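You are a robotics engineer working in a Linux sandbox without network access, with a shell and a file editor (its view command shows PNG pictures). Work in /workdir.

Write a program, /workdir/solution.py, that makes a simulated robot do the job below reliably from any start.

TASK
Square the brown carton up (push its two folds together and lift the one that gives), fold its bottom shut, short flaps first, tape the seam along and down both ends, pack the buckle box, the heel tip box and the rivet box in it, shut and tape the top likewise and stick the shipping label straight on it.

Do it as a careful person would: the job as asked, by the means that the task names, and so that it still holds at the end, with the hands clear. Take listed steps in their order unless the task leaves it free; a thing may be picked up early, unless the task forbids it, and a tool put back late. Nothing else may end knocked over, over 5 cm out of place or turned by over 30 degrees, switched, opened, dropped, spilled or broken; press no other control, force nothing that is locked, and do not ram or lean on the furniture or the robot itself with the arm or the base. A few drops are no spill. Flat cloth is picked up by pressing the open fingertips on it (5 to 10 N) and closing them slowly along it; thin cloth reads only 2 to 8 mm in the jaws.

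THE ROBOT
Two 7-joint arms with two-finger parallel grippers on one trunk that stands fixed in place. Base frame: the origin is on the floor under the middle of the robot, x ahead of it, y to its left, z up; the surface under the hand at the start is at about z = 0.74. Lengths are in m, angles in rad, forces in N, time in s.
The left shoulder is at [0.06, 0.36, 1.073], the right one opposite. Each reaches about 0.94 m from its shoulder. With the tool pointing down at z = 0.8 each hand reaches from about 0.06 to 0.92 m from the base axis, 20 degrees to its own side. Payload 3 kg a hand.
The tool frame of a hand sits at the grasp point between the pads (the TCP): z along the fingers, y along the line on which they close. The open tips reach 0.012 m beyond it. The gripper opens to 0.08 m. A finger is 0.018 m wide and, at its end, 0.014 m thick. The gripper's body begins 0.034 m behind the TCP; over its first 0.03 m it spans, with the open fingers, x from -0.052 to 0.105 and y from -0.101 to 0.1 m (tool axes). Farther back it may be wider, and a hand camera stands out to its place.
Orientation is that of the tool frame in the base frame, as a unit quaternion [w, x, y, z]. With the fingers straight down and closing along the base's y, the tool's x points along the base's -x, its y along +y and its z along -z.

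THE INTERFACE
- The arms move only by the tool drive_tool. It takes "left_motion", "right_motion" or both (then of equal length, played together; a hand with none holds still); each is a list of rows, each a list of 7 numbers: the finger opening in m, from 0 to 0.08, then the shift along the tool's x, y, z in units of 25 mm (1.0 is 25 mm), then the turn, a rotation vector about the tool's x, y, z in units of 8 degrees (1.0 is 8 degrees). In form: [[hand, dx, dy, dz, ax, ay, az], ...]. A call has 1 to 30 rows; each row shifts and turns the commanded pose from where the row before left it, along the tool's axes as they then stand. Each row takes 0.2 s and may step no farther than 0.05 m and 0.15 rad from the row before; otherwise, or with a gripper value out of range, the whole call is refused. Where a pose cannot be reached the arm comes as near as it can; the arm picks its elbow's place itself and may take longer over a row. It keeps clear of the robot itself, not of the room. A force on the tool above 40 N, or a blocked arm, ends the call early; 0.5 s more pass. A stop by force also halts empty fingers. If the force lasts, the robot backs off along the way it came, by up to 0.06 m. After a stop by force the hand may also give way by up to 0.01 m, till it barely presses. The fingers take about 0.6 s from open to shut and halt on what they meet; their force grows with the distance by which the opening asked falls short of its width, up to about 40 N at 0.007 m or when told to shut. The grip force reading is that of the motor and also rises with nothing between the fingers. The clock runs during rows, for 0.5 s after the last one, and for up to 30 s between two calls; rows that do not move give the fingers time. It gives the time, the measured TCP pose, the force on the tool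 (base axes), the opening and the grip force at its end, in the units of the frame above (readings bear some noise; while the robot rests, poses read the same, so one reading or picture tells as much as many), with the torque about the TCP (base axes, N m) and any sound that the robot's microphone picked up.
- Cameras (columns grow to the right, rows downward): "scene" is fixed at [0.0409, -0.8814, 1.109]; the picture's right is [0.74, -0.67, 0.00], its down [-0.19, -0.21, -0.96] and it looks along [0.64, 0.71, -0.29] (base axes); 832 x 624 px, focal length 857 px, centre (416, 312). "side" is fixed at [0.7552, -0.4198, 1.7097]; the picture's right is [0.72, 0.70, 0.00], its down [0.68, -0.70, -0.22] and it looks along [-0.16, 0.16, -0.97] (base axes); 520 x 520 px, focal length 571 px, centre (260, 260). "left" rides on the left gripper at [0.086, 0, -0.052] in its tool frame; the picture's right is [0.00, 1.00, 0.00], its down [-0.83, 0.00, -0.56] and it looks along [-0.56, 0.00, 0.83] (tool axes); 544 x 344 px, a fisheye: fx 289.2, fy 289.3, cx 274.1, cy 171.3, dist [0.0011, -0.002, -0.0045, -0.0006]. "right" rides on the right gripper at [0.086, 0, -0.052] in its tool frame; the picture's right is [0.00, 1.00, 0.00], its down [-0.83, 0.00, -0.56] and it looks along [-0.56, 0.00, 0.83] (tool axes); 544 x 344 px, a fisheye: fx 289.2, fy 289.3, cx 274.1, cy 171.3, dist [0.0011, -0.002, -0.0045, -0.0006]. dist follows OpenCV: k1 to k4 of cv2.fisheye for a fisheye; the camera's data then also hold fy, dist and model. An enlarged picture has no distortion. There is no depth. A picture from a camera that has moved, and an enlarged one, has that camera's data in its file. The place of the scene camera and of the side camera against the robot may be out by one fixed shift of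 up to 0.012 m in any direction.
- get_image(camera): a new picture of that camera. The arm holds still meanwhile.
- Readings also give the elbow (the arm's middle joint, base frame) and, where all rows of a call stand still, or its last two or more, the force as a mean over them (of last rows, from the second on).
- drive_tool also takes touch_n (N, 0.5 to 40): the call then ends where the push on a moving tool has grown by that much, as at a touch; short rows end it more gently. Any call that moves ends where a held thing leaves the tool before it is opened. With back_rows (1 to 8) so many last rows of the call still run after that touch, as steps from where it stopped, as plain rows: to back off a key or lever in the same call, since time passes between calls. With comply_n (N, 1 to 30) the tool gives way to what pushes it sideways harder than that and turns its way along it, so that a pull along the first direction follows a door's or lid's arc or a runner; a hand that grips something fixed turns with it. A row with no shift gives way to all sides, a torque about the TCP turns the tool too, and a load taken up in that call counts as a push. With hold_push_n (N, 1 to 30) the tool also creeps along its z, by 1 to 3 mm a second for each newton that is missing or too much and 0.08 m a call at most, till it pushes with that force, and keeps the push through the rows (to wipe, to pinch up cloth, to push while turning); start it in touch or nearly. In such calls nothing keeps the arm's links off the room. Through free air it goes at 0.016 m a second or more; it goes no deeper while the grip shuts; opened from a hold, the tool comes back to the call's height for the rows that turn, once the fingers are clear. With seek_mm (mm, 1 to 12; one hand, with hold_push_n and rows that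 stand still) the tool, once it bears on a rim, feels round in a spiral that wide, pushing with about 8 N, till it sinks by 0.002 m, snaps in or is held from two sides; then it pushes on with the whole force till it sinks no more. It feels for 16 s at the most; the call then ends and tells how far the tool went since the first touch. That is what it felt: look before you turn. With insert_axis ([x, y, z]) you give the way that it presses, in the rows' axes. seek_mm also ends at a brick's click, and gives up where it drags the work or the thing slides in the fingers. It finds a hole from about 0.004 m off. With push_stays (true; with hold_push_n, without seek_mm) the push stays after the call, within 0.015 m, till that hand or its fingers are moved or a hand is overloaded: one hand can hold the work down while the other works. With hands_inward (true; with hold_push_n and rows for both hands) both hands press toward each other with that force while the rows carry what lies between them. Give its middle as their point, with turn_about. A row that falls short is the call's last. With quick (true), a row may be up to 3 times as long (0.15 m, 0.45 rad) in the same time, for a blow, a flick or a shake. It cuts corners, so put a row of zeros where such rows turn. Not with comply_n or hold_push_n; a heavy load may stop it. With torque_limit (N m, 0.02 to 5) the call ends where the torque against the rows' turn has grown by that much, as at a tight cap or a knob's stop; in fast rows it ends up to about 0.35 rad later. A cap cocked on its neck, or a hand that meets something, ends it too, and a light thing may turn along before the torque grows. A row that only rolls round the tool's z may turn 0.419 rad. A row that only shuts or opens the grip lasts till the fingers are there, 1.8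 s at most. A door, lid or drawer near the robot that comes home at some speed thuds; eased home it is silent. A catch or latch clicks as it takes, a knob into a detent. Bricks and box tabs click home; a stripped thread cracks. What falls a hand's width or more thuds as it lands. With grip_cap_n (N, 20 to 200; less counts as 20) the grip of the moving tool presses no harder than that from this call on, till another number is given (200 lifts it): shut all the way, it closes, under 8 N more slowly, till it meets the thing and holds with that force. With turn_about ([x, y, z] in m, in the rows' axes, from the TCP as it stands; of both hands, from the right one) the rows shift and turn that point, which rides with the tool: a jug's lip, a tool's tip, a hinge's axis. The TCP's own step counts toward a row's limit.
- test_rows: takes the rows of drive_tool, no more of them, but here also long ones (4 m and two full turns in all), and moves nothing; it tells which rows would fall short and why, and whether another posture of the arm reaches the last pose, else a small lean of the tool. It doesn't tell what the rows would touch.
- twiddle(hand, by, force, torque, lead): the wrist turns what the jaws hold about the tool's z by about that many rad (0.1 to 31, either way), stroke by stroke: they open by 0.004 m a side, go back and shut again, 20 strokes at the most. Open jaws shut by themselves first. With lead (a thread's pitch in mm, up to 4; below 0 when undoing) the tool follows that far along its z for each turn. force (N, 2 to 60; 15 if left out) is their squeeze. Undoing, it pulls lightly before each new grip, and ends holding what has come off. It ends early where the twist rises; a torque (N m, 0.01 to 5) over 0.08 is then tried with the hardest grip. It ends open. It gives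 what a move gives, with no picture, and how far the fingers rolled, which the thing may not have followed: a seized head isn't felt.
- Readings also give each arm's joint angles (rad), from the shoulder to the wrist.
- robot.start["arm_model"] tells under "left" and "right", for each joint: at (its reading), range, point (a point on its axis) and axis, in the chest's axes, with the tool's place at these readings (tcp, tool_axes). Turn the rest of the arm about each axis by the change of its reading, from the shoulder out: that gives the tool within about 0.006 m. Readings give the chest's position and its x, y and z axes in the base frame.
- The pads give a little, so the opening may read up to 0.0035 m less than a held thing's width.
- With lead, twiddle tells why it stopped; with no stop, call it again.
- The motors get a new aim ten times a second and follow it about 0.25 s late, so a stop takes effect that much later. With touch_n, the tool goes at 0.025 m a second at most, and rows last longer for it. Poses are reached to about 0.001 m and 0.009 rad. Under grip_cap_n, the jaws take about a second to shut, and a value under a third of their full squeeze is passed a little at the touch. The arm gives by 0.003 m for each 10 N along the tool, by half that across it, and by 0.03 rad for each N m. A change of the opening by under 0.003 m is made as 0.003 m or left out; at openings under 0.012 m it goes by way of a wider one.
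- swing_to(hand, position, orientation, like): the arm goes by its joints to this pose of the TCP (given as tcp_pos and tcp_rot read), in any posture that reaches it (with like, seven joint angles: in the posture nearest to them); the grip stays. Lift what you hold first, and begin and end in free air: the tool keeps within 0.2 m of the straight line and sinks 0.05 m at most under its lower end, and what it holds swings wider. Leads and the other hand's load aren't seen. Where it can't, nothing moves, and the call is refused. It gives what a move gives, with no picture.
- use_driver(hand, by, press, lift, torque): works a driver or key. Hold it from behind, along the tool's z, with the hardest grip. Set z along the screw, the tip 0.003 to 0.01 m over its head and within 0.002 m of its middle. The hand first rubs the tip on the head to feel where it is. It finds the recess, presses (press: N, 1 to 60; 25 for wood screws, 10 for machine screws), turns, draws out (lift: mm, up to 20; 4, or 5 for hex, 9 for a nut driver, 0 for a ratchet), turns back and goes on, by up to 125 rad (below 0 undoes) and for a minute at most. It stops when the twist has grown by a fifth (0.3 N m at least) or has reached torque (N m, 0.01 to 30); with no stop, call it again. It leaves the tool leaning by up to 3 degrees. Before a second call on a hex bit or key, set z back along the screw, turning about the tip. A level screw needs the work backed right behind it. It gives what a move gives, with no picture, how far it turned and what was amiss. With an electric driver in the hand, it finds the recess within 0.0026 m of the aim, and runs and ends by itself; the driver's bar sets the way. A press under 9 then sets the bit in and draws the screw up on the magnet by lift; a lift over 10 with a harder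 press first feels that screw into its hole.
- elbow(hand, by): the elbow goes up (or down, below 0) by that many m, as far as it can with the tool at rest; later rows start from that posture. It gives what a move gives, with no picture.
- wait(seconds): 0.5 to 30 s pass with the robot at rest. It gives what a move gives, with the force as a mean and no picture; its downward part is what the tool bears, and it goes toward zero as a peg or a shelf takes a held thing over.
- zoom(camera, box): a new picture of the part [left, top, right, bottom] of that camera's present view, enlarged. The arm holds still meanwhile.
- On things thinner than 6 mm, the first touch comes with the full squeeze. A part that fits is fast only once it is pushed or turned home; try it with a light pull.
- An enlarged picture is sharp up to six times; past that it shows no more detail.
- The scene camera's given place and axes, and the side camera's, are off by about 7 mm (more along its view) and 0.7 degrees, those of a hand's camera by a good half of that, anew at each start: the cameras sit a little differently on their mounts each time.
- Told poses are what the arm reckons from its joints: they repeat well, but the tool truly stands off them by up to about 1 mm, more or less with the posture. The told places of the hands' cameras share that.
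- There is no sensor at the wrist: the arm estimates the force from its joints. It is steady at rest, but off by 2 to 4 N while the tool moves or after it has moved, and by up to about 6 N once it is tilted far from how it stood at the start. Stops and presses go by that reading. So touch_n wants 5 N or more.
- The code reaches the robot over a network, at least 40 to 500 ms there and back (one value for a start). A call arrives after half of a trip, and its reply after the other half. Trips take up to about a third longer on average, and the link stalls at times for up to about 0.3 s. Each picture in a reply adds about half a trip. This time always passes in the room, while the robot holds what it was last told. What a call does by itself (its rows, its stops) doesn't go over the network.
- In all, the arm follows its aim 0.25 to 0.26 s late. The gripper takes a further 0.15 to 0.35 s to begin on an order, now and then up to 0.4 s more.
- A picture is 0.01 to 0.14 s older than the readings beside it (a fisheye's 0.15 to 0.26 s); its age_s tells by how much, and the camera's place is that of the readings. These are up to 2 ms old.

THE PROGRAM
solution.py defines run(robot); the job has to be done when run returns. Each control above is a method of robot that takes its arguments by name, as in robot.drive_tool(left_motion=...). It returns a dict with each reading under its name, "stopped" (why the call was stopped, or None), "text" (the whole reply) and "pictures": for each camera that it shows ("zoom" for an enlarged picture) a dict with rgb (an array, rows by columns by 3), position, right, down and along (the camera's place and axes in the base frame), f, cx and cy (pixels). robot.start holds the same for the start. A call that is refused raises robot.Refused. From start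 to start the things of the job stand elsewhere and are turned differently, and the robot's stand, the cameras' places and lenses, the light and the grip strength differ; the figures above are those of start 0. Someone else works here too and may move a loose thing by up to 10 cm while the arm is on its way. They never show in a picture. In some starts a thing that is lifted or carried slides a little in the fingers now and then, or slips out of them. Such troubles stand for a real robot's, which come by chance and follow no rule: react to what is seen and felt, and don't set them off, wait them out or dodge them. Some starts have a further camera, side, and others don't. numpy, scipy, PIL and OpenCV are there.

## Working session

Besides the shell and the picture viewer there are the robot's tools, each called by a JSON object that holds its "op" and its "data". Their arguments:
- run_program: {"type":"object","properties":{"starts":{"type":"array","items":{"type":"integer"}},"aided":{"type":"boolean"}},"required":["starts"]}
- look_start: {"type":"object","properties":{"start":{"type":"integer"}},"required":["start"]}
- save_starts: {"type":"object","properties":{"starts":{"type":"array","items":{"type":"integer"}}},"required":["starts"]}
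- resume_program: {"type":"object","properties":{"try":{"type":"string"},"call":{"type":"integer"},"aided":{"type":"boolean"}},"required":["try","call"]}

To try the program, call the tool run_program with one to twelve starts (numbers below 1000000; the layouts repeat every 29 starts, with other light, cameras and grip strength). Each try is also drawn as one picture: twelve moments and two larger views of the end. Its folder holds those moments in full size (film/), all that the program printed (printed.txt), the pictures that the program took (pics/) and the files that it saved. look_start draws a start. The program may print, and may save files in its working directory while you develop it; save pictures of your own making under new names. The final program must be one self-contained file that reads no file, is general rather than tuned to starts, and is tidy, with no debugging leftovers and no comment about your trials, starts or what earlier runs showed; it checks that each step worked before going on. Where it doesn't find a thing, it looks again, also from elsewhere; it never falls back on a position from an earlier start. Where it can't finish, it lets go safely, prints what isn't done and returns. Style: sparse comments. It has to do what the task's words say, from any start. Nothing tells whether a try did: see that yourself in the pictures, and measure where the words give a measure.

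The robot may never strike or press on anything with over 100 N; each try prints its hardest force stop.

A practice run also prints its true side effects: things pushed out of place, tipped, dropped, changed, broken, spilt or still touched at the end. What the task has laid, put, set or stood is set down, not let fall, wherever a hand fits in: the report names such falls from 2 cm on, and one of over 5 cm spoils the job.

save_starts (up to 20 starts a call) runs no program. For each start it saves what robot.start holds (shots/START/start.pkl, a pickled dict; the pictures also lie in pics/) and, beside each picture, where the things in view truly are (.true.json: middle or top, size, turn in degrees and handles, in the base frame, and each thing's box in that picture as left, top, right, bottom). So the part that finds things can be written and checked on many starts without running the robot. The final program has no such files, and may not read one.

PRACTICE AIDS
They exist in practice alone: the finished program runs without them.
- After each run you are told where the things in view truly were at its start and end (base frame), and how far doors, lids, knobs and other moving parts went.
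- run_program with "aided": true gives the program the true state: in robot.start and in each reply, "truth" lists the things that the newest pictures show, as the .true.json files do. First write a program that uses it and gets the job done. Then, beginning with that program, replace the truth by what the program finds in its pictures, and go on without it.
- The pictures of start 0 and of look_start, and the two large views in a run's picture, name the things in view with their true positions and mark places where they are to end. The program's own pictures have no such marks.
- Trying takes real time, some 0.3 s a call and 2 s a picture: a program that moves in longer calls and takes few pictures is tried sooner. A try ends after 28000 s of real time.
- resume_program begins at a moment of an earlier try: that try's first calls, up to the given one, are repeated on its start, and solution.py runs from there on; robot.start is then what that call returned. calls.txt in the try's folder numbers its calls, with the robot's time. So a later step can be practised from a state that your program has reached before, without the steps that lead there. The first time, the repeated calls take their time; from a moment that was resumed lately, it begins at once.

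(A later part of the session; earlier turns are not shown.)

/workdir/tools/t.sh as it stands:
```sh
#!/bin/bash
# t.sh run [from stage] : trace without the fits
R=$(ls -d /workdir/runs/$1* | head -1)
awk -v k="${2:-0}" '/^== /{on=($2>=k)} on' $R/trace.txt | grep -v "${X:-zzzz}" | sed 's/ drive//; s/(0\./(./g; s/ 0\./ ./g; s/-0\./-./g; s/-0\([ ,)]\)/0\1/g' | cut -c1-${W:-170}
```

{"op": "run_program", "data": {"starts": [104,106,109], "aided": true}}

```text
start 104: the program ran to its end; ended at 824 s after 418 calls; force stops 0; side effects: none; picture: runs/081_start104/film.png
truly, at the start (base frame, m): brown carton middle [0.601, -0.119, 0.742], turned -70.0 degrees; buckle box middle [0.641, 0.25, 0.766], turned -12.0 degrees; brown carton inside top [0.561, -0.133, 0.818], turned -70.0 degrees; heel tip box middle [0.623, 0.164, 0.767], turned -12.0 degrees; rivet box middle [0.606, 0.082, 0.764], turned -12.0 degrees; shipping label middle [0.773, 0.08, 0.815], turned -87.0 degrees; order board middle [0.614, 0.169, 0.744], turned -102.0 degrees; brown carton back bottom flap middle [0.571, -0.289, 0.751], turned to 0.0 degrees (shut 90.0, open 0.0); brown carton back wall middle [0.652, -0.26, 0.751], turned to 178.0 degrees (shut 90.0, open 0.0); brown carton right bottom flap middle [0.585, -0.316, 0.744], turned to -0.0 degrees (shut 90.0, open 0.0); brown carton right wall middle [0.662, -0.288, 0.744], turned to 2.0 degrees (shut 90.0, open 0.0); brown carton back top flap middle [0.733, -0.23, 0.751], turned to 0.0 degrees (shut 90.0, open 0.0); brown carton front bottom flap middle [0.52, -0.148, 0.742], turned to 0.0 degrees (shut 90.0, open 0.0); brown carton right top flap middle [0.74, -0.26, 0.744], turned to -0.0 degrees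 (shut 90.0, open 0.0); brown carton left bottom flap middle [0.513, -0.119, 0.748], turned to 0.0 degrees (shut 90.0, open 0.0); brown carton left wall middle [0.59, -0.091, 0.748], turned to 2.0 degrees (shut 90.0, open 0.0)
truly, at the end (base frame, m): brown carton middle [0.6, -0.245, 0.79], turned -167.0 degrees; buckle box middle [0.581, -0.17, 0.761], turned -77.0 degrees; brown carton inside top [0.582, -0.171, 0.748], turned -167.0 degrees; heel tip box middle [0.632, -0.16, 0.766], turned -77.0 degrees; rivet box middle [0.531, -0.183, 0.763], turned -79.0 degrees; shipping label middle [0.569, -0.134, 0.84], turned -77.0 degrees; red tape gun middle [0.66, -0.515, 0.769], turned 7.0 degrees; order board middle [0.614, 0.169, 0.744], turned -102.0 degrees
truly, parts that move: brown carton back bottom flap turns from 90 (shut) to 0 (open) degrees: 0 at the start, -2 to 90.3 on the way, 90 at the end; brown carton back wall turns from 90 (shut) to 0 (open) degrees: 178 at the start, 45.3 to 178 on the way, 90.4 at the end; brown carton right bottom flap turns from 90 (shut) to 0 (open) degrees: -0 at the start, -0 to 113.7 on the way, 89.7 at the end; brown carton right wall turns from 90 (shut) to 0 (open) degrees: 2 at the start, 2 to 134.7 on the way, 89.6 at the end; brown carton back top flap turns from 90 (shut) to 0 (open) degrees: 0 at the start, -0.7 to 90.3 on the way, 90.3 at the end; brown carton front bottom flap turns from 90 (shut) to 0 (open) degrees: 0 at the start, -0.1 to 90.3 on the way, 90 at the end; brown carton right top flap turns from 90 (shut) to 0 (open) degrees: -0 at the start, -2.5 to 112.3 on the way, 90 at the end; brown carton left bottom flap turns from 90 (shut) to 0 (open) degrees: 0 at the start, 0 to 107.8 on the way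, 89.7 at the end

start 106: the program ran to its end; ended at 505 s after 218 calls; force stops 0; side effects: none; picture: runs/081_start106/film.png
truly, at the start (base frame, m): brown carton middle [0.687, -0.181, 0.742], turned -80.0 degrees; buckle box middle [0.593, 0.065, 0.766], turned 163.0 degrees; brown carton inside top [0.646, -0.189, 0.818], turned -80.0 degrees; heel tip box middle [0.618, 0.149, 0.767], turned 163.0 degrees; rivet box middle [0.642, 0.229, 0.764], turned 163.0 degrees; shipping label middle [0.796, 0.044, 0.815], turned -85.0 degrees; brown carton front bottom flap middle [0.602, -0.196, 0.742], turned to 0.0 degrees (shut 90.0, open 0.0); brown carton back bottom flap middle [0.628, -0.344, 0.751], turned to 0.0 degrees (shut 90.0, open 0.0); brown carton left bottom flap middle [0.601, -0.166, 0.748], turned to 0.0 degrees (shut 90.0, open 0.0); brown carton right bottom flap middle [0.637, -0.373, 0.744], turned to -0.0 degrees (shut 90.0, open 0.0); brown carton back wall middle [0.713, -0.329, 0.751], turned to 178.0 degrees (shut 90.0, open 0.0); brown carton left wall middle [0.682, -0.152, 0.748], turned to 2.0 degrees (shut 90.0, open 0.0); brown carton right wall middle [0.718, -0.359, 0.744], turned to 2.0 degrees (shut 90.0, open 0.0); brown carton left top flap middle [0.764, -0.138, 0.748], turned to 0.0 degrees (shut 90.0, open 0.0); brown carton front top flap middle [0.773, -0.167, 0.742], turned to 0.0 degrees (shut 90.0, open 0.0); brown carton back top flap middle [0.798, -0.315, 0.751], turned to 0.0 degrees (shut 90.0, open 0.0)
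truly, at the end (base frame, m): brown carton middle [0.56, -0.253, 0.742], turned 42.0 degrees; buckle box middle [0.593, 0.065, 0.766], turned 163.0 degrees; brown carton inside top [0.588, -0.285, 0.818], turned 42.0 degrees; heel tip box middle [0.618, 0.149, 0.767], turned 163.0 degrees; rivet box middle [0.642, 0.229, 0.764], turned 163.0 degrees; shipping label middle [0.796, 0.044, 0.815], turned -85.0 degrees; brown carton back wall middle [0.56, -0.253, 0.895], turned to 90.1 degrees (shut 90.0, open 0.0); brown carton back bottom flap middle [0.608, -0.307, 0.865], turned to 51.7 degrees (shut 90.0, open 0.0); brown carton back top flap middle [0.503, -0.189, 0.896], turned to -0.3 degrees (shut 90.0, open 0.0); brown carton left bottom flap middle [0.54, -0.334, 0.819], turned to 87.1 degrees (shut 90.0, open 0.0); brown carton right bottom flap middle [0.642, -0.242, 0.819], turned to 87.1 degrees (shut 90.0, open 0.0); brown carton right top flap middle [0.586, -0.121, 0.818], turned to -0.4 degrees (shut 90.0, open 0.0); brown carton left wall middle [0.48, -0.324, 0.819], turned to 89.9 degrees (shut 90.0, open 0.0); brown carton right wall middle [0.64, -0.183, 0.819], turned to 89.9 degrees (shut 90.0, open 0.0); brown carton front bottom flap middle [0.608, -0.307, 0.771], turned to 51.1 degrees (shut 90.0, open 0.0); brown carton left top flap middle [0.426, -0.262, 0.819], turned to 1.4 degrees (shut 90.0, open 0.0)
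truly, parts that move: brown carton front bottom flap turns from 90 (shut) to 0 (open) degrees: 0 at the start, -0.3 to 90.3 on the way, 51.1 at the end; brown carton back bottom flap turns from 90 (shut) to 0 (open) degrees: 0 at the start, -2.1 to 90.3 on the way, 51.7 at the end; brown carton left bottom flap turns from 90 (shut) to 0 (open) degrees: 0 at the start, 0 to 108.3 on the way, 87.1 at the end; brown carton right bottom flap turns from 90 (shut) to 0 (open) degrees: -0 at the start, -0 to 113.6 on the way, 87.1 at the end; brown carton back wall turns from 90 (shut) to 0 (open) degrees: 178 at the start, 45.9 to 178 on the way, 90.1 at the end; brown carton left wall turns from 90 (shut) to 0 (open) degrees: 2 at the start, 2 to 134.1 on the way, 89.9 at the end; brown carton right wall turns from 90 (shut) to 0 (open) degrees: 2 at the start, 2 to 134.1 on the way, 89.9 at the end; brown carton left top flap turns from 90 (shut) to 0 (open) degrees: 0 at the start, 0 to 1.4 on the way, 1.4 at the end
Trying again: a held thing slipped out
FAILED 4 tape_shut: Trouble('the carton was not found') at tape_shut:1656 fold_flaps:1602 find_carton:1529

start 109: the program ran to its end; ended at 945 s after 424 calls; force stops 0; side effects: none; picture: runs/081_start109/film.png
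truly, at the start (base frame, m): brown carton middle [0.661, -0.242, 0.742], turned -101.0 degrees; buckle box middle [0.626, -0.022, 0.766], turned -168.0 degrees; brown carton inside top [0.619, -0.235, 0.818], turned -101.0 degrees; heel tip box middle [0.608, 0.064, 0.767], turned -168.0 degrees; rivet box middle [0.591, 0.146, 0.764], turned -168.0 degrees; shipping label middle [0.809, 0.053, 0.815], turned -80.0 degrees; brown carton back bottom flap middle [0.548, -0.374, 0.751], turned to 0.0 degrees (shut 90.0, open 0.0); brown carton right bottom flap middle [0.546, -0.404, 0.744], turned to -0.0 degrees (shut 90.0, open 0.0); brown carton back wall middle [0.633, -0.39, 0.751], turned to 178.0 degrees (shut 90.0, open 0.0); order board middle [0.618, 0.063, 0.744], turned 102.0 degrees; brown carton right wall middle [0.627, -0.419, 0.744], turned to 2.0 degrees (shut 90.0, open 0.0); brown carton front bottom flap middle [0.576, -0.226, 0.742], turned to 0.0 degrees (shut 90.0, open 0.0); brown carton back top flap middle [0.718, -0.405, 0.751], turned to 0.0 degrees (shut 90.0, open 0.0); brown carton left bottom flap middle [0.585, -0.198, 0.748], turned to 0.0 degrees (shut 90.0, open 0.0); brown carton right top flap middle [0.709, -0.434, 0.744], turned to -0.0 degrees (shut 90.0, open 0.0); brown carton left wall middle [0.666, -0.213, 0.748], turned to 2.0 degrees (shut 90.0, open 0.0)
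truly, at the end (base frame, m): brown carton middle [0.598, -0.247, 0.79], turned -168.0 degrees; buckle box middle [0.578, -0.174, 0.761], turned 104.0 degrees; brown carton inside top [0.582, -0.172, 0.748], turned -168.0 degrees; heel tip box middle [0.631, -0.163, 0.766], turned 102.0 degrees; rivet box middle [0.525, -0.184, 0.763], turned 102.0 degrees; shipping label middle [0.57, -0.135, 0.84], turned -78.0 degrees; red tape gun middle [0.661, -0.612, 0.769], turned -17.0 degrees
truly, parts that move: brown carton back bottom flap turns from 90 (shut) to 0 (open) degrees: 0 at the start, -2 to 90.3 on the way, 90 at the end; brown carton right bottom flap turns from 90 (shut) to 0 (open) degrees: -0 at the start, -0 to 110 on the way, 89.7 at the end; brown carton back wall turns from 90 (shut) to 0 (open) degrees: 178 at the start, 45 to 178 on the way, 90.5 at the end; brown carton right wall turns from 90 (shut) to 0 (open) degrees: 2 at the start, 2 to 135 on the way, 89.5 at the end; brown carton front bottom flap turns from 90 (shut) to 0 (open) degrees: 0 at the start, -0.6 to 90.3 on the way, 90 at the end; brown carton back top flap turns from 90 (shut) to 0 (open) degrees: 0 at the start, 0 to 90.3 on the way, 90.3 at the end; brown carton left bottom flap turns from 90 (shut) to 0 (open) degrees: 0 at the start, 0 to 115.5 on the way, 89.7 at the end; brown carton right top flap turns from 90 (shut) to 0 (open) degrees: -0 at the start, -2.5 to 112.4 on the way, 90 at the end
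```

```bash
cd /workdir; W=210 tools/t.sh 081_start106 4 | sed 's/ T:[-0-9,]*//' | sed -n '14,140p' | grep -v 'fit fit_carton\|find_handle' | cut -c1-200
```

```text
122 295s pick:1090 L(.526 -.184 .926) F(-2 -1 13) w33.4 R(.628 -.602 .798) F(1 -1 -3) w22.1 C(.602 -.250 .864) y14 t90 w90 B:90,90,90,90
123 296s bear:240 L(.526 -.184 .926) F(-2 -1 16) w33.4 C(.602 -.250 .864) y14 t90 w90 B:90,90,90,90
124 303s straighten:890 L(.527 -.184 .926) F(-2 -1 15) w33.4 R(.753 -.345 1.056) F(3 -2 0) w22.1 T-.24 G21 C(.602 -.250 .864) y14 t90 w90 B:90,90,90,90
125 306s straighten:890 L(.527 -.184 .926) F(-2 0 16) w33.4 R(.734 -.257 1.055) F(2 -2 -3) w22.1 T-.04 G20 C(.602 -.250 .864) y14 t90 w90 B:90,90,90,90
126 308s far_end:901 L(.526 -.184 .929) F(0 -1 6) w34.0 R(.769 -.198 1.071) F(3 -2 2) w0.0 T-.17 G16 C(.603 -.249 .864) y14 t90 w89 B:90,90,87,87 STOP row 6 (right hand): the held thing left the tool;
PRINT Trying again: a held thing slipped out
127 310s release:1233 L(.527 -.185 .932) F(0 0 6) w53.1 R(.769 -.199 1.071) F(3 -2 1) w19.9 C(.602 -.248 .864) y14 t90 w89 B:89,89,84,83
128 312s release:1235 L(.526 -.184 .956) F(0 1 0) w54.0 R(.776 -.228 1.070) F(2 -1 1) w19.9 C(.601 -.247 .864) y14 t90 w89 B:88,88,61,59
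129 313s rise:1003 L(.527 -.185 1.047) F(1 2 1) w53.6 C(.601 -.247 .864) y14 t90 w89 B:88,88,52,53
130 314s rise:1003 L(.527 -.184 1.076) F(0 0 0) w53.6 C(.601 -.247 .864) y14 t90 w89 B:88,88,52,53
   fit return_gun (.7850 -.1722) (-116.9) m0.72
140 337s come_down:1131 R(.776 -.182 .897) F(-1 -2 2) w10.5 C(.601 -.247 .864) y14 t90 w89 B:88,88,59,52
141 339s come_down:1132 R(.776 -.181 .866) F(1 -3 4) w10.5 C(.602 -.248 .864) y14 t90 w89 B:,89,86,52 STOP row 9 (right hand): the force on the tool changed by as much as was as
142 341s drag_gun:1139 R(.776 -.182 .864) F(-2 -1 6) w10.5 C(.602 -.248 .864) y13 t90 w89 B:,90,88,52 STOP row 3 (right hand): the force on the tool changed by as much as was as
143 342s bear:240 R(.776 -.182 .861) F(-1 0 8) w10.5 C(.602 -.248 .864) y13 t90 w89 B:,90,90,52
144 343s bear:240 R(.776 -.182 .860) F(-1 -1 12) w10.5 C(.602 -.249 .864) y13 t90 w89 B:,90,90,52
145 344s bear:240 R(.776 -.182 .860) F(-1 -1 13) w10.5 C(.603 -.249 .865) y13 t90 w89 B:,90,90,52
146 345s bear:240 R(.776 -.182 .860) F(-1 -1 13) w10.5 C(.603 -.249 .865) y13 t90 w89 B:,90,90,52
147 346s bear:240 R(.777 -.182 .859) F(-1 -1 16) w10.5 C(.603 -.248 .865) y13 t90 w89 B:,90,90,52
148 353s drag_gun:1144 R(.708 -.513 .850) F(1 -1 2) w10.5 C(.560 -.253 .742) y42 t0 w90 B:87,87,51,52
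149 355s drag_gun:1144 R(.674 -.575 .848) F(3 -1 2) w10.5 C(.560 -.253 .742) y42 t0 w90 B:87,87,51,52
150 357s rise:1003 R(.668 -.576 1.076) F(1 -1 0) w10.5 C(.560 -.253 .742) y42 t0 w90 B:87,87,51,52
   fit return_gun (.7879 -.1761) (-109.8) m0.85
176 406s come_down:1131 R(.789 -.184 .863) F(1 -2 1) w10.5 C(.560 -.253 .742) y42 t0 w90 B:,87,51,52
177 409s come_down:1132 R(.790 -.184 .814) F(1 -3 2) w10.5 C(.560 -.253 .742) y42 t0 w90 B:87,87,51,52
178 410s drag_gun:1139 R(.790 -.184 .809) F(-1 0 4) w10.5 C(.560 -.253 .742) y42 t0 w90 B:87,87,51,52 STOP row 3 (right hand): the force on the tool changed by as much as was as
179 411s bear:240 R(.790 -.184 .809) F(-3 -1 9) w10.5 C(.560 -.253 .742) y42 t0 w90 B:87,87,51,52
180 412s bear:240 R(.790 -.183 .809) F(-5 0 15) w10.5 C(.560 -.253 .742) y42 t0 w90 B:87,87,51,52
181 419s drag_gun:1144 R(.719 -.504 .810) F(3 2 13) w9.5 C(.560 -.253 .742) y42 t0 w90 B:87,87,51,52
182 422s drag_gun:1144 R(.675 -.574 .810) F(4 3 15) w9.9 C(.560 -.253 .742) y42 t0 w90 B:87,87,51,52
183 424s rise:1003 R(.672 -.576 1.081) F(1 0 2) w10.5 C(.560 -.253 .742) y42 t0 w90 B:87,87,51,52
   fit return_gun (.6713 -.5649) (-110.0) m0.85
193 446s come_down:1131 R(.693 -.465 .828) F(0 -2 1) w69.9 C(.560 -.253 .742) y42 t0 w90 B:87,87,51,52
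194 449s come_down:1132 R(.693 -.465 .778) F(0 -2 1) w69.9 C(.560 -.253 .742) y42 t0 w90 B:87,87,51,52
195 451s grip_handle:1150 R(.692 -.465 .778) F(0 -1 3) w22.1 C(.560 -.253 .742) y42 t0 w90 B:87,87,51,52
196 452s grip_handle:1150 R(.692 -.465 .778) F(0 -1 3) w22.1 C(.560 -.253 .742) y42 t0 w90 B:87,87,51,52
197 458s fetch_gun:1164 R(.584 -.615 .920) F(0 0 1) w22.1 C(.560 -.253 .742) y42 t0 w90 B:87,87,51,52
198 466s fetch_gun:1166 R(.583 -.616 .777) F(2 -2 3) w21.8 C(.560 -.253 .742) y42 t0 w90 B:87,87,51,52 STOP row 19 (right hand): the force on the tool changed by as much as was a
199 468s fetch_gun:1167 R(.583 -.615 .775) F(1 -1 2) w80.0 C(.560 -.253 .742) y42 t0 w90 B:87,87,51,52
200 470s rise:1003 R(.581 -.617 1.079) F(0 0 1) w80.0 C(.560 -.253 .742) y42 t0 w90 B:87,,51,52
   fit return_gun (.6748 -.5763) (13.7) m0.81
210 490s find_carton:1524 L(.536 -.037 1.118) F(1 0 0) w79.6 R(.537 -.301 1.118) F(2 -1 2) w80.0 C(.560 -.253 .742) y42 t0 w90 B:87,87,51,52
213 496s find_carton:1524 L(.437 -.050 1.163) F(2 0 1) w79.6 R(.438 -.289 1.163) F(1 -1 1) w80.0 C(.560 -.253 .742) y42 t0 w90 B:87,87,51,52
216 503s find_carton:1524 L(.613 -.006 1.148) F(0 0 1) w79.6 R(.613 -.334 1.148) F(2 0 1) w80.0 C(.560 -.253 .742) y42 t0 w90 B:87,87,51,52
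PRINT FAILED 4 tape_shut: Trouble('the carton was not found') at tape_shut:1656 fold_flaps:1602 find_carton:1529
== end after call 218
```

View /workdir/runs/081_start106/film.png

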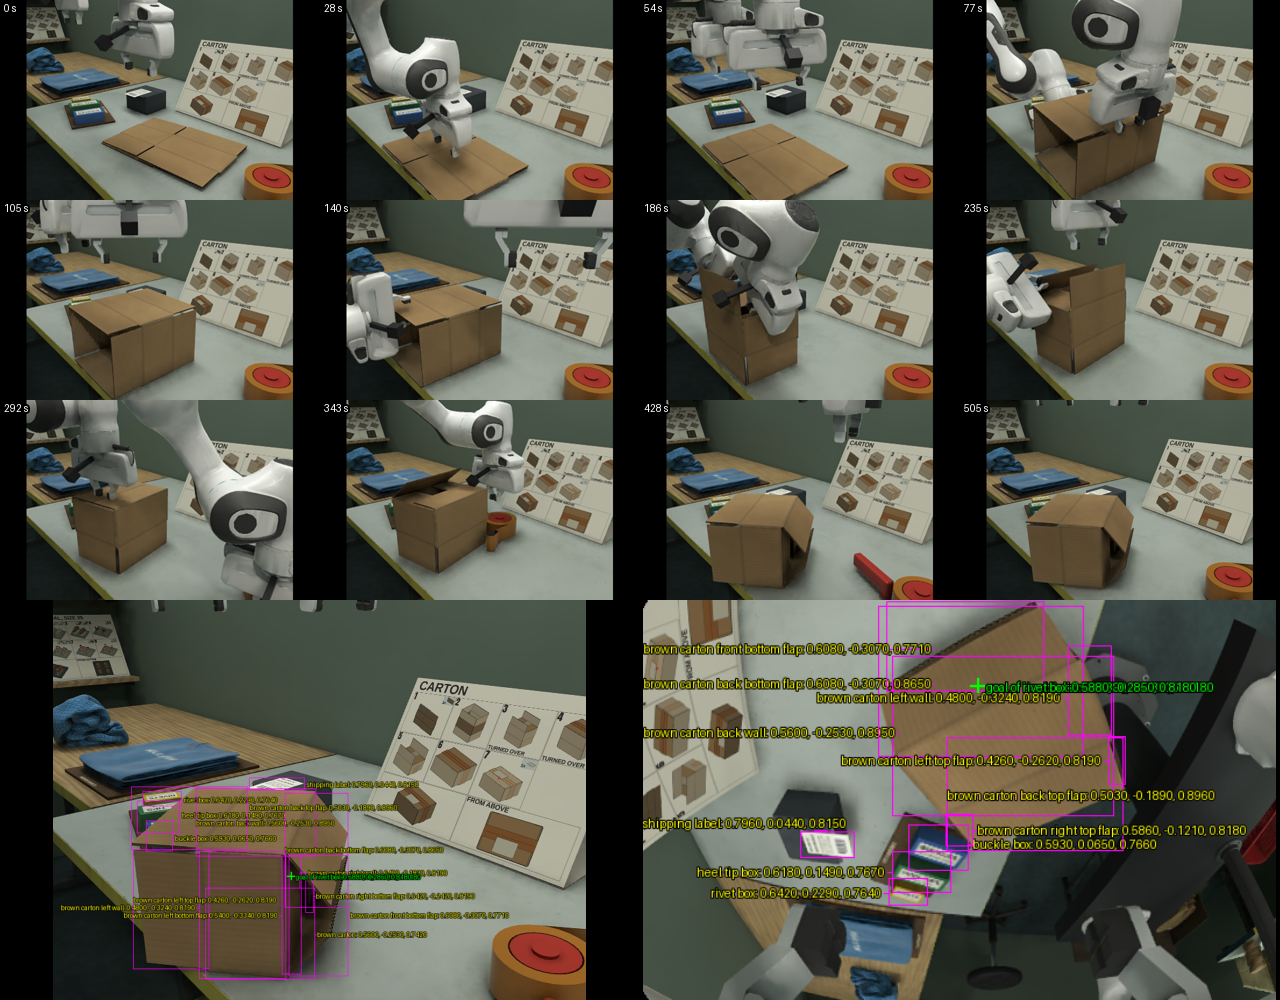

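```bash
cd /workdir; cat tools/inhand.py; python3 tools/inhand.py 081_start106 'tape gun' right | head -20; for s in 104 109; do python3 tools/inhand.py 081_start$s 'tape gun' right | head -12; grep straighten runs/081_start$s/trace.txt | grep -o ' G[0-9]*' | head -1; done
```

```text
# inhand.py run name hand : pose of a thing in the tool frame while held
import sys,pickle,glob,numpy as np
from scipy.spatial.transform import Rotation as Ro
name,hand=sys.argv[2],sys.argv[3]
for d in sorted(glob.glob('/workdir/runs/'+sys.argv[1]+'*')):
    out=[];last=None
    for n,w,T,H in pickle.load(open(d+'/things.pkl','rb')):
        k=[k for k in T if name in k]
        if not k or hand not in H: continue
        c,y,t=T[k[0]]; p,q,wd=H[hand]; R=Ro.from_quat([*q[1:],q[0]]).as_matrix(); v=R.T@(np.subtract(c,p))*1000
        if np.linalg.norm(v)<90 and wd<0.056:
            if last is None or np.linalg.norm(v-last)>2.5: out.append(f"{n}{w[:4]}({v[0]:.0f},{v[1]:.0f},{v[2]:.0f})"); last=v
        else: last=None
    print(d.split('/')[-1],' '.join(out))
081_start106 120pick(-44,18,0) 122pick(-44,17,7) 124stra(-40,17,16) 125stra(-45,17,-1) 177come(1,13,45) 178drag(1,13,40)
081_start104 16pick(-45,18,0) 128pick(-45,17,-1) 331pick(-46,18,-0)
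 G42
081_start109 16pick(-42,17,0) 129pick(-45,17,-0) 134stra(-47,18,-1) 167cut:(-48,15,-2) 171put_(-46,17,0) 331pick(-44,17,1)
 G38
```

```bash
cd /workdir; ls; wc -l src/*.py; cat build.sh
```

```text
__pycache__
build.sh
dev
pics
runs
shots
solution.py
src
start0
tools
v
  294 src/a_core.py
  236 src/b_sight.py
  223 src/c_things.py
   81 src/d_poses.py
  125 src/d_tape.py
  278 src/e_job.py
  271 src/f_square.py
  154 src/g_shut.py
  155 src/h_pack.py
 1817 total
#!/bin/bash
# build.sh [last stage] [run stage] : development build; build.sh final
cd /workdir
if [ "$1" = final ]; then cat src/*.py > solution.py; python3 -m py_compile solution.py; exit; fi
python3 - "$@" <<'PY'
import sys,glob,base64,pickle
a=sys.argv[1:]; s=''.join(open(f).read() for f in sorted(glob.glob('src/*.py')))+open('dev/log.py').read()
s+=f"LAST = {int(a[0]) if a else 99}\n"
if len(a)>1:
    b=open(f'runs/{a[1]}/state_{int(a[2]):02d}.pkl','rb').read(); b=pickle.dumps((int(a[3]),*pickle.loads(b)[1:])) if len(a)>3 else b; s+=f"RESUME = {base64.b64encode(b)!r}\n"; print('resume',a[1],'call',pickle.loads(b)[1])
else: s+="RESUME = None\n"
open('solution.py','w').write(s); compile(s,'solution.py','exec')
PY
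```

```bash
cd /workdir; cat src/d_tape.py
```

```text
# ---------------------------------------------------------------- one pass of tape

class Taping:
    """The right hand takes the tape gun over the carton, from the far end to the near one, while the left holds it."""

    def __init__(self, arms, box):
        self.arms, self.box = arms, box
        self.along, self.across = box.along, box.across
        self.lever = ROLLER - GRIP

    def axes(self, tilt):
        nose = self.along * cos(tilt) - Z * sin(tilt)
        return np.column_stack([nose, np.cross(nose, self.across), -self.across])

    def give(self, tilt, normal):
        """How far the roller gives way for each newton, as wrist and jaws yield most across the handle."""
        lever = unit(self.axes(tilt) @ self.lever)
        return 0.00185 * normal - 0.0015 * lever * (lever @ normal)

    def on(self, point, tilt, normal=Z, force=0.0, step=0.005):
        """The gun with its handle tilted up from the seam and its roller pushed on a point."""
        axes = self.axes(tilt)
        roller = point + normal * ROLLER_RADIUS - self.give(tilt, normal) * force
        return Pose(roller - axes @ self.lever, axes @ DOWN, None, step, DOWN @ self.lever)

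    def go(self, *way):
        self.arms.one('right', *way)

    def roller(self):
        p, R = self.arms.pose('right')
        return p + R @ DOWN @ self.lever

    def feel(self, point, tilt, normal, least=3):
        """Feels for a face with the roller, by force and torque or the jaws' give, and returns where it is."""
        arms = self.arms

        def load():
            return np.concatenate([arms.force('right'), arms.torque('right') / 0.06])

        self.go(self.on(point + normal * 0.006, tilt, normal, step=0.003), *STILL)
        free, width = load(), arms.width('right')
        newton = np.concatenate([normal, np.cross(self.roller() - arms.pose('right')[0], normal) / 0.06])
        for depth in np.arange(-0.002, 0.022, 0.0015):
            self.go(self.on(point - normal * depth, tilt, normal, step=0.003), *STILL)
            push = (load() - free) @ newton / (newton @ newton)
            if push > least or arms.width('right') > width + 0.0004:
                return point - normal * (depth - max(push, least) * self.give(tilt, normal) @ normal)
        raise Trouble('the roller did not meet the carton')

    def straighten(self):
        """Hangs the gun nose down and pushes it against the carton's side, which undoes any droop in the jaws."""
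        side = self.box.point(0.075, TABLE - GUN_LEVEL - SHORT - BOARD, 0.005)
        way = ((0.11, 0.04, 0.03), (0.1, 0, 0.03), (0.01, 0, 0.015), (-0.003, 0, 0.004), (-0.003, 0, 0.004),
               (0.01, 0, 0.01))
        self.go(Pose(at(self.arms.aim['right'].p, 0.96), step=0.02),
                *(self.on(side - self.across * gap + Z * up, 92, self.along, step=step) for gap, up, step in way))

    def far_end(self):
        """Rolls the tape up the far end, till it is heard to come off the roll. Returns where that corner was felt.

        Weak jaws lean the handle over the carton, so that the gun's own weight helps to press."""
        along, grip = self.along, self.arms.reply['right_grasp_force']
        tilt = np.interp(grip, (24, 30), (76, 92))
        far = self.box.point(LONG + BOARD, 0, TOP)
        clear = far + along * 0.008 - Z * TAB
        self.go(self.on(far + along * 0.012 - self.across * 0.113 - Z * 0.02, 92, along, step=0.02),
                self.on(clear + along * 0.008, 92, along, step=0.02), self.on(clear, tilt, along, step=0.004), *STILL)
        sag = clear + along * ROLLER_RADIUS - self.roller()
        far = self.feel(far + sag - Z * TAB, tilt, along) + Z * TAB
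        for force in vec(5.8, 8, 10) + 3 * (grip < 30):
            self.go(self.on(far - Z * TAB, tilt, along, force, 0.002), Pose(), self.on(far, tilt, along, force),
                    self.on(far + Z * 0.003, tilt, unit(along + Z)))
            if self.arms.heard('rip'):
                return far
            self.go(self.on(far + along * 0.004, tilt, along), self.on(far + along * 0.004 - Z * TAB, tilt, along))
        raise Trouble('the tape did not take on the far end')

    def onto_seam(self, far):
        """Comes down behind the far corner, where the long flaps begin, and starts along the seam."""
        first = far - self.along * 0.011
        self.go(self.on(first + Z * 0.012, 84))
        self.lever = self.lever + X * (self.feel(first + Z * 0.003, 84, Z, 5)[2] - far[2])
        self.go(self.on(first, 84, Z, 9, 0.002), self.on(far - self.along * 0.065, 100, Z, 8))
        if self.arms.force('right') @ self.along > 8 or self.arms.width('right') > 0.025:
            raise Trouble('the roller is caught')

    def near_end(self, near):
        """Rolls the tape down the near end with the handle almost level, where the jaws bear the push best."""
        out = -self.along
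        first = near - Z * 0.006
        self.go(self.on(near, 42, Z, 6.5), self.on(near, 42, unit(Z + out), 1), self.on(near + out * 0.003, 42, out),
                self.on(first + out * 0.008, 8, out, step=0.012))
        first = self.feel(first, 8, out)
        end = at(first, near[2] - TAB)
        self.go(self.on(first, 8, out, 7, 0.002), self.on(end + Z * 0.003, 8, out, 10, 0.004))
        return end

    def cut(self, end):
        self.go(self.on(end, 45, -self.along, 2, 0.012))
        for force in np.arange(4, 11, 1.5):
            self.go(self.on(end, 58, -self.along, force, 0.004), Pose())
            if self.arms.heard('snap'):
                return

    def run(self):
        arms, along, across = self.arms, self.along, self.across
        self.straighten()
        far = self.far_end()
        self.onto_seam(far)
        near = far - along * 2 * (LONG + BOARD)
        arms.one('left', arms.shifted('left', Z * 0.03, step=0.01), arms.shifted('left', Z * 0.08 + across * 0.2))
        self.go(self.on(near + along * 0.09, 75, Z, 8), self.on(near + along * 0.022, 42, Z, 6.5))
        press = Pose(self.box.point(0.01, 0.045, TOP + 0.01), tool(-Z * cos(20) - across * sin(20), -along), 0.0)
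        arms.one('left', press._replace(p=press.p + Z * 0.05 + across * 0.12), Pose(press.p + Z * 0.018),
                 press._replace(step=0.004))
        arms.bear(20, left=-Z)
        end = self.near_end(near)
        self.cut(end)
        self.go(self.on(end - along * 0.022, 58, -along, step=0.008),
                self.on(end - along * 0.022 + Z * 0.015 - across * 0.15, 58, -along, step=0.02))
        arms.one('left', arms.shifted('left', Z * 0.03, step=0.01), arms.shifted('left', Z * 0.11 + across * 0.12))
        self.go(self.on(far - along * 0.16 + Z * 0.02 - across * 0.25, 62, step=0.025))
```

```bash
cd /workdir; cat src/e_job.py
```

```text
# ---------------------------------------------------------------- the job

class Job:
    def __init__(self, robot):
        self.robot = robot
        self.arms = Arms(robot)
        self.eyes = {hand: Eye() for hand in SIDE}
        self.level, self.lower, self.flaps = ON_FLAPS, 0, (0, 0)
        self.has_gun = False
        self.lifted_from = {}

    # ---- looking

    def view(self, hand, held=()):
        picture = self.robot.get_image(camera=hand)['pictures'][hand]
        return View(picture, self.eyes[hand], self.arms.width(hand), held)

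    def look(self, **poses):
        with suppress(Short):
            self.arms.move(**{hand: [pose._replace(w=0.08), Pose(), Pose()] for hand, pose in poses.items()})
        self.arms.realign(poses, 0.0025, 0.02)
        return [self.view(hand) for hand in poses]

    def look_from_sides(self, target, azimuth=70, distance=0.35, pitch=50, hands=SIDE):
        """Views of a place from the left and the right. The arms are brought to their usual postures meanwhile."""
        self.rise(max(0.96, target[2] + 0.16), *hands)
        views = self.look(**{h: kept_aside(h, view_of(h, target, distance, -SIDE[h] * azimuth, pitch), target[1])
                             for h in hands})
        for hand in hands:
            self.arms.raise_elbow(hand)
            if self.arms.is_wound_up(hand):
                self.unwind(hand)
        return views

    def unwind(self, *hands):
        self.rise(1.18, *hands)
        for hand in hands:
            self.arms.swing(hand, self.parked(hand, height=1.18))

    def rise(self, height, *hands):
        low = [h for h in hands or SIDE if self.arms.aim[h].p[2] < height - 0.01]
        if low:
            with suppress(Short):
                self.arms.move(**{h: Pose(at(self.arms.aim[h].p, height)) for h in low})

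    def parked(self, hand, aside=0.33, height=1.08):
        return Pose(vec(0.47, max(self.place[1], -0.25) + aside * SIDE[hand], height), rot(Z, -45 * SIDE[hand]) @ DOWN)

    def survey(self):
        """Finds the table's edge and the things on it."""
        places = {'left': 0.1, 'right': -0.42}
        views = self.look(**{h: view_pose(vec(0.38, y, 1.2), 0, 70) for h, y in places.items()})
        self.edge = self.table_edge(views)
        for ahead, aside in ((0.07, 0), (0.11, 0.08), (0.03, -0.08)):
            lenses = {hand: vec(self.edge + ahead, y + aside, 1.2) for hand, y in places.items()}
            views += self.look(**{hand: view_pose(lens, 0, 58) for hand, lens in lenses.items()})
            middle = vec(self.edge + 0.2, -0.25, 0)
            guess = search(views, flat, tan, middle, 0.24, range(-180, 0, 10), 0.02)
            lying = calibrate(views, flat, brown, guess)
            tray = locate(views[::2], slab(TRAY, TABLE), tray_colour, middle + 0.35 * Y, 0.24, range(0, 180, 10))
            feeder = locate(views[::2], slab(FEEDER, TABLE), slate, tray.values + 0.17 * X, 0.22, range(-45, 45, 10))
            tape_gun = locate(views[1::2], gun, red, middle - 0.35 * Y, 0.24, range(-180, 180, 10))
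            found = min(lying.match, tray.match, feeder.match, tape_gun.match) > 0.35
            if found and tray.match > 0.65:
                break
        if not found:
            raise Trouble('not all things of the job were found')
        self.place, self.tray, self.feeder, self.gun = lying.values, tray.values, feeder.values, tape_gun.values
        self.fixtures = np.vstack([rim(self.tray, np.array(TRAY) / 2), feeder_rim(self.feeder)])

    @staticmethod
    def table_edge(views):
        xs = np.arange(0.2, 0.6, 0.002)
        found = []
        for view in views:
            for y in view.place()[0][1] + np.arange(-0.2, 0.2, 0.01):
                uv = view.pixels(np.column_stack([xs, xs * 0 + y, xs * 0 + TABLE]))
                lit = (sample(view.light, uv) > -0.45) & view.shows(uv)
                lit = np.convolve(lit, np.ones(5), 'same') > 4.5
                if lit.any():
                    found.append(xs[np.argmax(lit) - 2])
        return np.median(found)

    def spot(self, deep, wide, overhang=0.0, least=0.525):
        """The place best reached by both arms that has this much free room to the front and to the sides."""
        place = vec(max(0.525, least, self.edge + deep - overhang), -0.17, 0)
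        while room(self.fixtures, place, (deep, wide)) < 0:
            place[1] -= 0.005
        return place

    def level_reach(self):
        """How far ahead the carton must be for the level left hand to get behind it clear of the right shoulder."""
        return 0.405 + np.sqrt(max(0.205 ** 2 - (self.spot(0.13, 0.125)[1] - SHOULDER['right'][1]) ** 2, 0))

    def taping_spot(self):
        """Far enough from the right shoulder, or turned enough, for the gun to go down the near end."""
        place = vec(max(np.clip(self.edge + 0.25, 0.567, 0.58), self.edge + 0.115), -0.17, 11)
        while room(self.fixtures, place, (0.2, 0.095)) < 0:
            place += vec(0, -0.005, -0.4 * (place[2] > 0))
        return place

    # ---- taking and leaving things

    def find(self, hand, near, postures):
        """Seeks a loose thing with one hand's camera, from several sides if need be. Returns its posture and place."""
        self.rise(0.98, hand)
        for azimuth, distance, reach in ((0, 0.33, 0.16), (-40, 0.38, 0.22), (40, 0.38, 0.22), (0, 0.48, 0.36)):
            azimuth += bearing(at(near, 0) - SHOULDER[hand]) / 2
            views = self.look(**{hand: view_of(hand, at(near, TABLE + 0.03), distance, azimuth, 62)})
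            fits = {thing: locate(views, thing.shape, thing.colour, near, reach, thing.yaws) for thing in postures}
            thing = max(fits, key=lambda thing: thing.certainty(views[0], fits[thing]))
            if thing.certainty(views[0], fits[thing]) > 0:
                return thing, fits[thing].values
        raise Trouble(f'the {thing.name} was not found')

    def pick(self, hand, near, postures):
        """Looks at a thing from just above till it is seen to lie there, then grips it and lifts it a little."""
        arms = self.arms
        thing, place = self.find(hand, near, postures)
        for _ in range(6):
            grip = thing.grip(place)
            views = self.look(**{hand: grip._replace(p=grip.p + Z * 0.13)})
            found = fit(views, thing.shape, thing.colour, place, (0.02, 0.02, 10), WIDE)
            if found.match > 0.55:
                place, grip = found.values, thing.grip(found.values)
                arms.one(hand, grip._replace(p=grip.p + Z * 0.03))
                blocked = arms.one(hand, grip._replace(step=0.005), touch_n=9)
                if not blocked and abs(arms.pinch(hand, thing.force) - thing.width) < 0.005:
                    self.lifted_from.setdefault(thing.name, place)
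                    with suppress(Slipped):
                        arms.one(hand, Pose(grip.p + Z * 0.03, step=0.008))
                        return thing, place
                arms.one(hand, Pose(w=0.08))
            thing, place = self.find(hand, place, postures)
        raise Trouble(f'the {thing.name} could not be gripped')

    def take_gun(self):
        _, self.gun = self.pick('right', self.gun, [TapeGun])
        self.has_gun = True

    def put_gun(self, place, height):
        arms = self.arms
        grip = TapeGun.grip(place)._replace(w=None)
        arms.one('right', grip._replace(p=grip.p + Z * height, step=0.03), Pose(grip.p + Z * 0.02, step=0.025))
        arms.one('right', grip._replace(step=0.004), touch_n=12)
        arms.one('right', Pose(w=0.06))
        self.gun, self.has_gun = place, False
        self.rise(0.98, 'right')

    def find_handle(self):
        """The free end of the gun's handle and the direction to its nose, however the gun lies."""
        self.rise(1.08)
        self.arms.one('left', self.parked('left', 0.55))
        for near in (self.gun, self.lifted_from['tape gun'], self.place + 0.2 * X, self.place + 0.2 * Y):
            for _ in range(3):
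                near = at(near, TABLE + 0.03)
                ahead = bearing(near - SHOULDER['right']) / 2
                self.views = [self.look(right=view_of('right', near, 0.44, ahead + azimuth, pitch))[0]
                              for azimuth, pitch in ((-55, 58), (-15, 78), (15, 55), (55, 68))]
                reds = cloud(self.views, red, near)
                if len(reds) < 100:
                    break
                if span(reds.mean(0), near) < 0.12:
                    return handle_in(self.views, reds)
                near = reds.mean(0)
        raise Trouble('the tape gun was not found')

    def come_down(self, pose, force):
        """Brings the right hand to a pose along its fingers, the last stretch feeling its way."""
        near = pose.p - pose.R[:, 2] * 0.05
        above = at(near + unit(SHOULDER['right'] - near) * 0.04, 1.0)
        self.arms.one('right', pose._replace(p=above), Pose(near, step=0.025))
        self.arms.one('right', pose._replace(step=0.005), touch_n=force)

    def drag_gun(self, end, nose):
        """Draws the gun by its roll out of a place where the hand has no room for the handle."""
        arms, home = self.arms, self.lifted_from['tape gun']
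        roll = end + nose * 0.17
        self.come_down(within_reach(roll + Z * 0.06, -Z, -X, 0.01), 6)
        arms.one('right', arms.shifted('right', Z * -0.06, step=0.005), touch_n=6)
        arms.bear(15, right=-Z)
        top = arms.aim['right'].p
        way = [vec(top[0], min(top[1], self.place[1] - 0.22), top[2]), at(home, top[2])]
        self.gun = home
        arms.one('right', *(Pose(point, step=0.012) for point in way))

    def grip_handle(self, point, nose):
        """Grips the handle so lightly that the gun can swing down. Returns whether the gun stood on edge."""
        point = at(point, max(point[2], TABLE + TIP + 0.003))
        self.come_down(within_reach(point, nose * nose[2] - Z, -nose, 0.07), 12)
        width = self.arms.pinch('right', 20)
        if not 0.015 < width < 0.04:
            raise Trouble('the handle was missed')
        return width > 0.03

    def fetch_gun(self, end, nose):
        """Carries the gun to its place. One that stood on edge is set down so that it tips onto a side."""
        arms, home = self.arms, self.lifted_from['tape gun']
        on_edge = self.grip_handle(end + nose * 0.055, nose)
        right_of_carton = end[1] + max(0.3 * nose[1], 0) + 0.12 < self.place[1]
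        high = 0.94 if right_of_carton else 1.1
        ahead, self.gun = heading(home[2]), home
        down = Pose(at(home, GUN_LEVEL + 0.026 * on_edge) + rot(Z, home[2]) @ (BUTT + 0.058 * X),
                    rot(ahead, 40 * on_edge) @ tool(-Z, -ahead), step=0.008)
        arms.one('right', Pose(at(arms.aim['right'].p, high) + at(nose, 0) * 0.05, step=0.02),
                 Pose(at(down.p, high), down.R, step=0.025, about=-0.08 * X), Pose(at(down.p, 0.92), step=0.02))
        arms.one('right', down, touch_n=14)
        arms.one('right', Pose(w=0.08), *STILL)

    def flip_gun(self, end, nose):
        """Lets a gun that lies hub down hang from its handle's end, and lays it over its nose onto the other side."""
        arms = self.arms
        if self.grip_handle(end + nose * 0.022, nose):
            arms.one('right', Pose(w=0.07))
            return self.fetch_gun(end, nose)
        middle, ahead = at(end + nose * 0.15, TABLE), heading(bearing(nose) + 70)
        way = ((0.04, 0.3), (-0.08, 0.27), (-0.14, 0.243), (-0.187, 0.2), (-0.187, 0.06), (-0.187, 0.031))
        arms.one('right', Pose(middle + Z * 0.32, step=0.015), Pose(R=tool(-Z, ahead)), Pose(R=tool(ahead - Z, ahead)),
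                 *(Pose(middle + ahead * forth + Z * up, step=0.012) for forth, up in way))
        arms.one('right', Pose(w=0.06))

    def return_gun(self):
        """Sees to it that the gun lies hub up where it was first taken from, also after a fall."""
        home = self.lifted_from.get('tape gun')
        for tries in range(0 if home is None else 12):
            end, nose = self.find_handle()
            self.gun = at(end - rot(Z, bearing(nose)) @ BUTT, bearing(nose))
            found = fit(self.views, gun, red, self.gun, (0.02, 0.02, 10), WIDE)
            hub_up = found.match > 0.6
            if hub_up:
                self.gun = found.values
            off = max(span(self.gun, home) / 0.025, abs(wrap(self.gun[2] - home[2])) / 15)
            grip = end + nose * 0.055
            cramped = grip[0] > self.edge + 0.35 or room(grip[None, :2], self.place, (LONG, SHORT)) < 0.12
            if hub_up and off < 1:
                return
            if cramped and tries % 3 < 2:
                self.attempt(self.drag_gun, end, nose)
            else:
                self.attempt(self.flip_gun if off < 3 and not hub_up else self.fetch_gun, end, nose)
        if home is not None:
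            raise Trouble('the tape gun is not back in its place')

    def attempt(self, step, *arguments):
        """Runs a step whose outcome is looked at next, letting go if it goes wrong. Tells if it ran through."""
        try:
            step(*arguments)
        except Trouble as trouble:
            print('Trying again:', trouble)
            self.let_go()
            if isinstance(trouble, Short):
                self.unwind(*SIDE)
            return False
        return True

    def let_go(self):
        """Puts the gun back, sets down whatever else is held, opens the fingers and lifts the hands clear."""
        arms = self.arms
        if self.has_gun and arms.holds('right'):
            with suppress(Trouble):
                arms.one('right', arms.shifted('right', Z * 0.1, step=0.015))
                self.release('left')
                arms.one('left', self.parked('left'))
                self.put_gun(self.lifted_from['tape gun'], 0.2)
        if self.has_gun:
            self.gun, self.has_gun = at(arms.aim['right'].p, self.gun[2]), False
        for hand in filter(arms.holds, SIDE):
            with suppress(Trouble):
                arms.one(hand, Pose(at(arms.aim[hand].p, TABLE + 0.025), step=0.005), touch_n=7)
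        self.release(*SIDE)

    def release(self, *hands):
        arms = self.arms
        arms.move(**{hand: Pose(w=min(arms.width(hand) + 0.02, 0.08)) for hand in hands})
        with suppress(Short):
            arms.move(**{hand: arms.shifted(hand, arms.aim[hand].R[:, 2] * -0.03, step=0.01) for hand in hands})
        self.rise(1.05, *hands)
```

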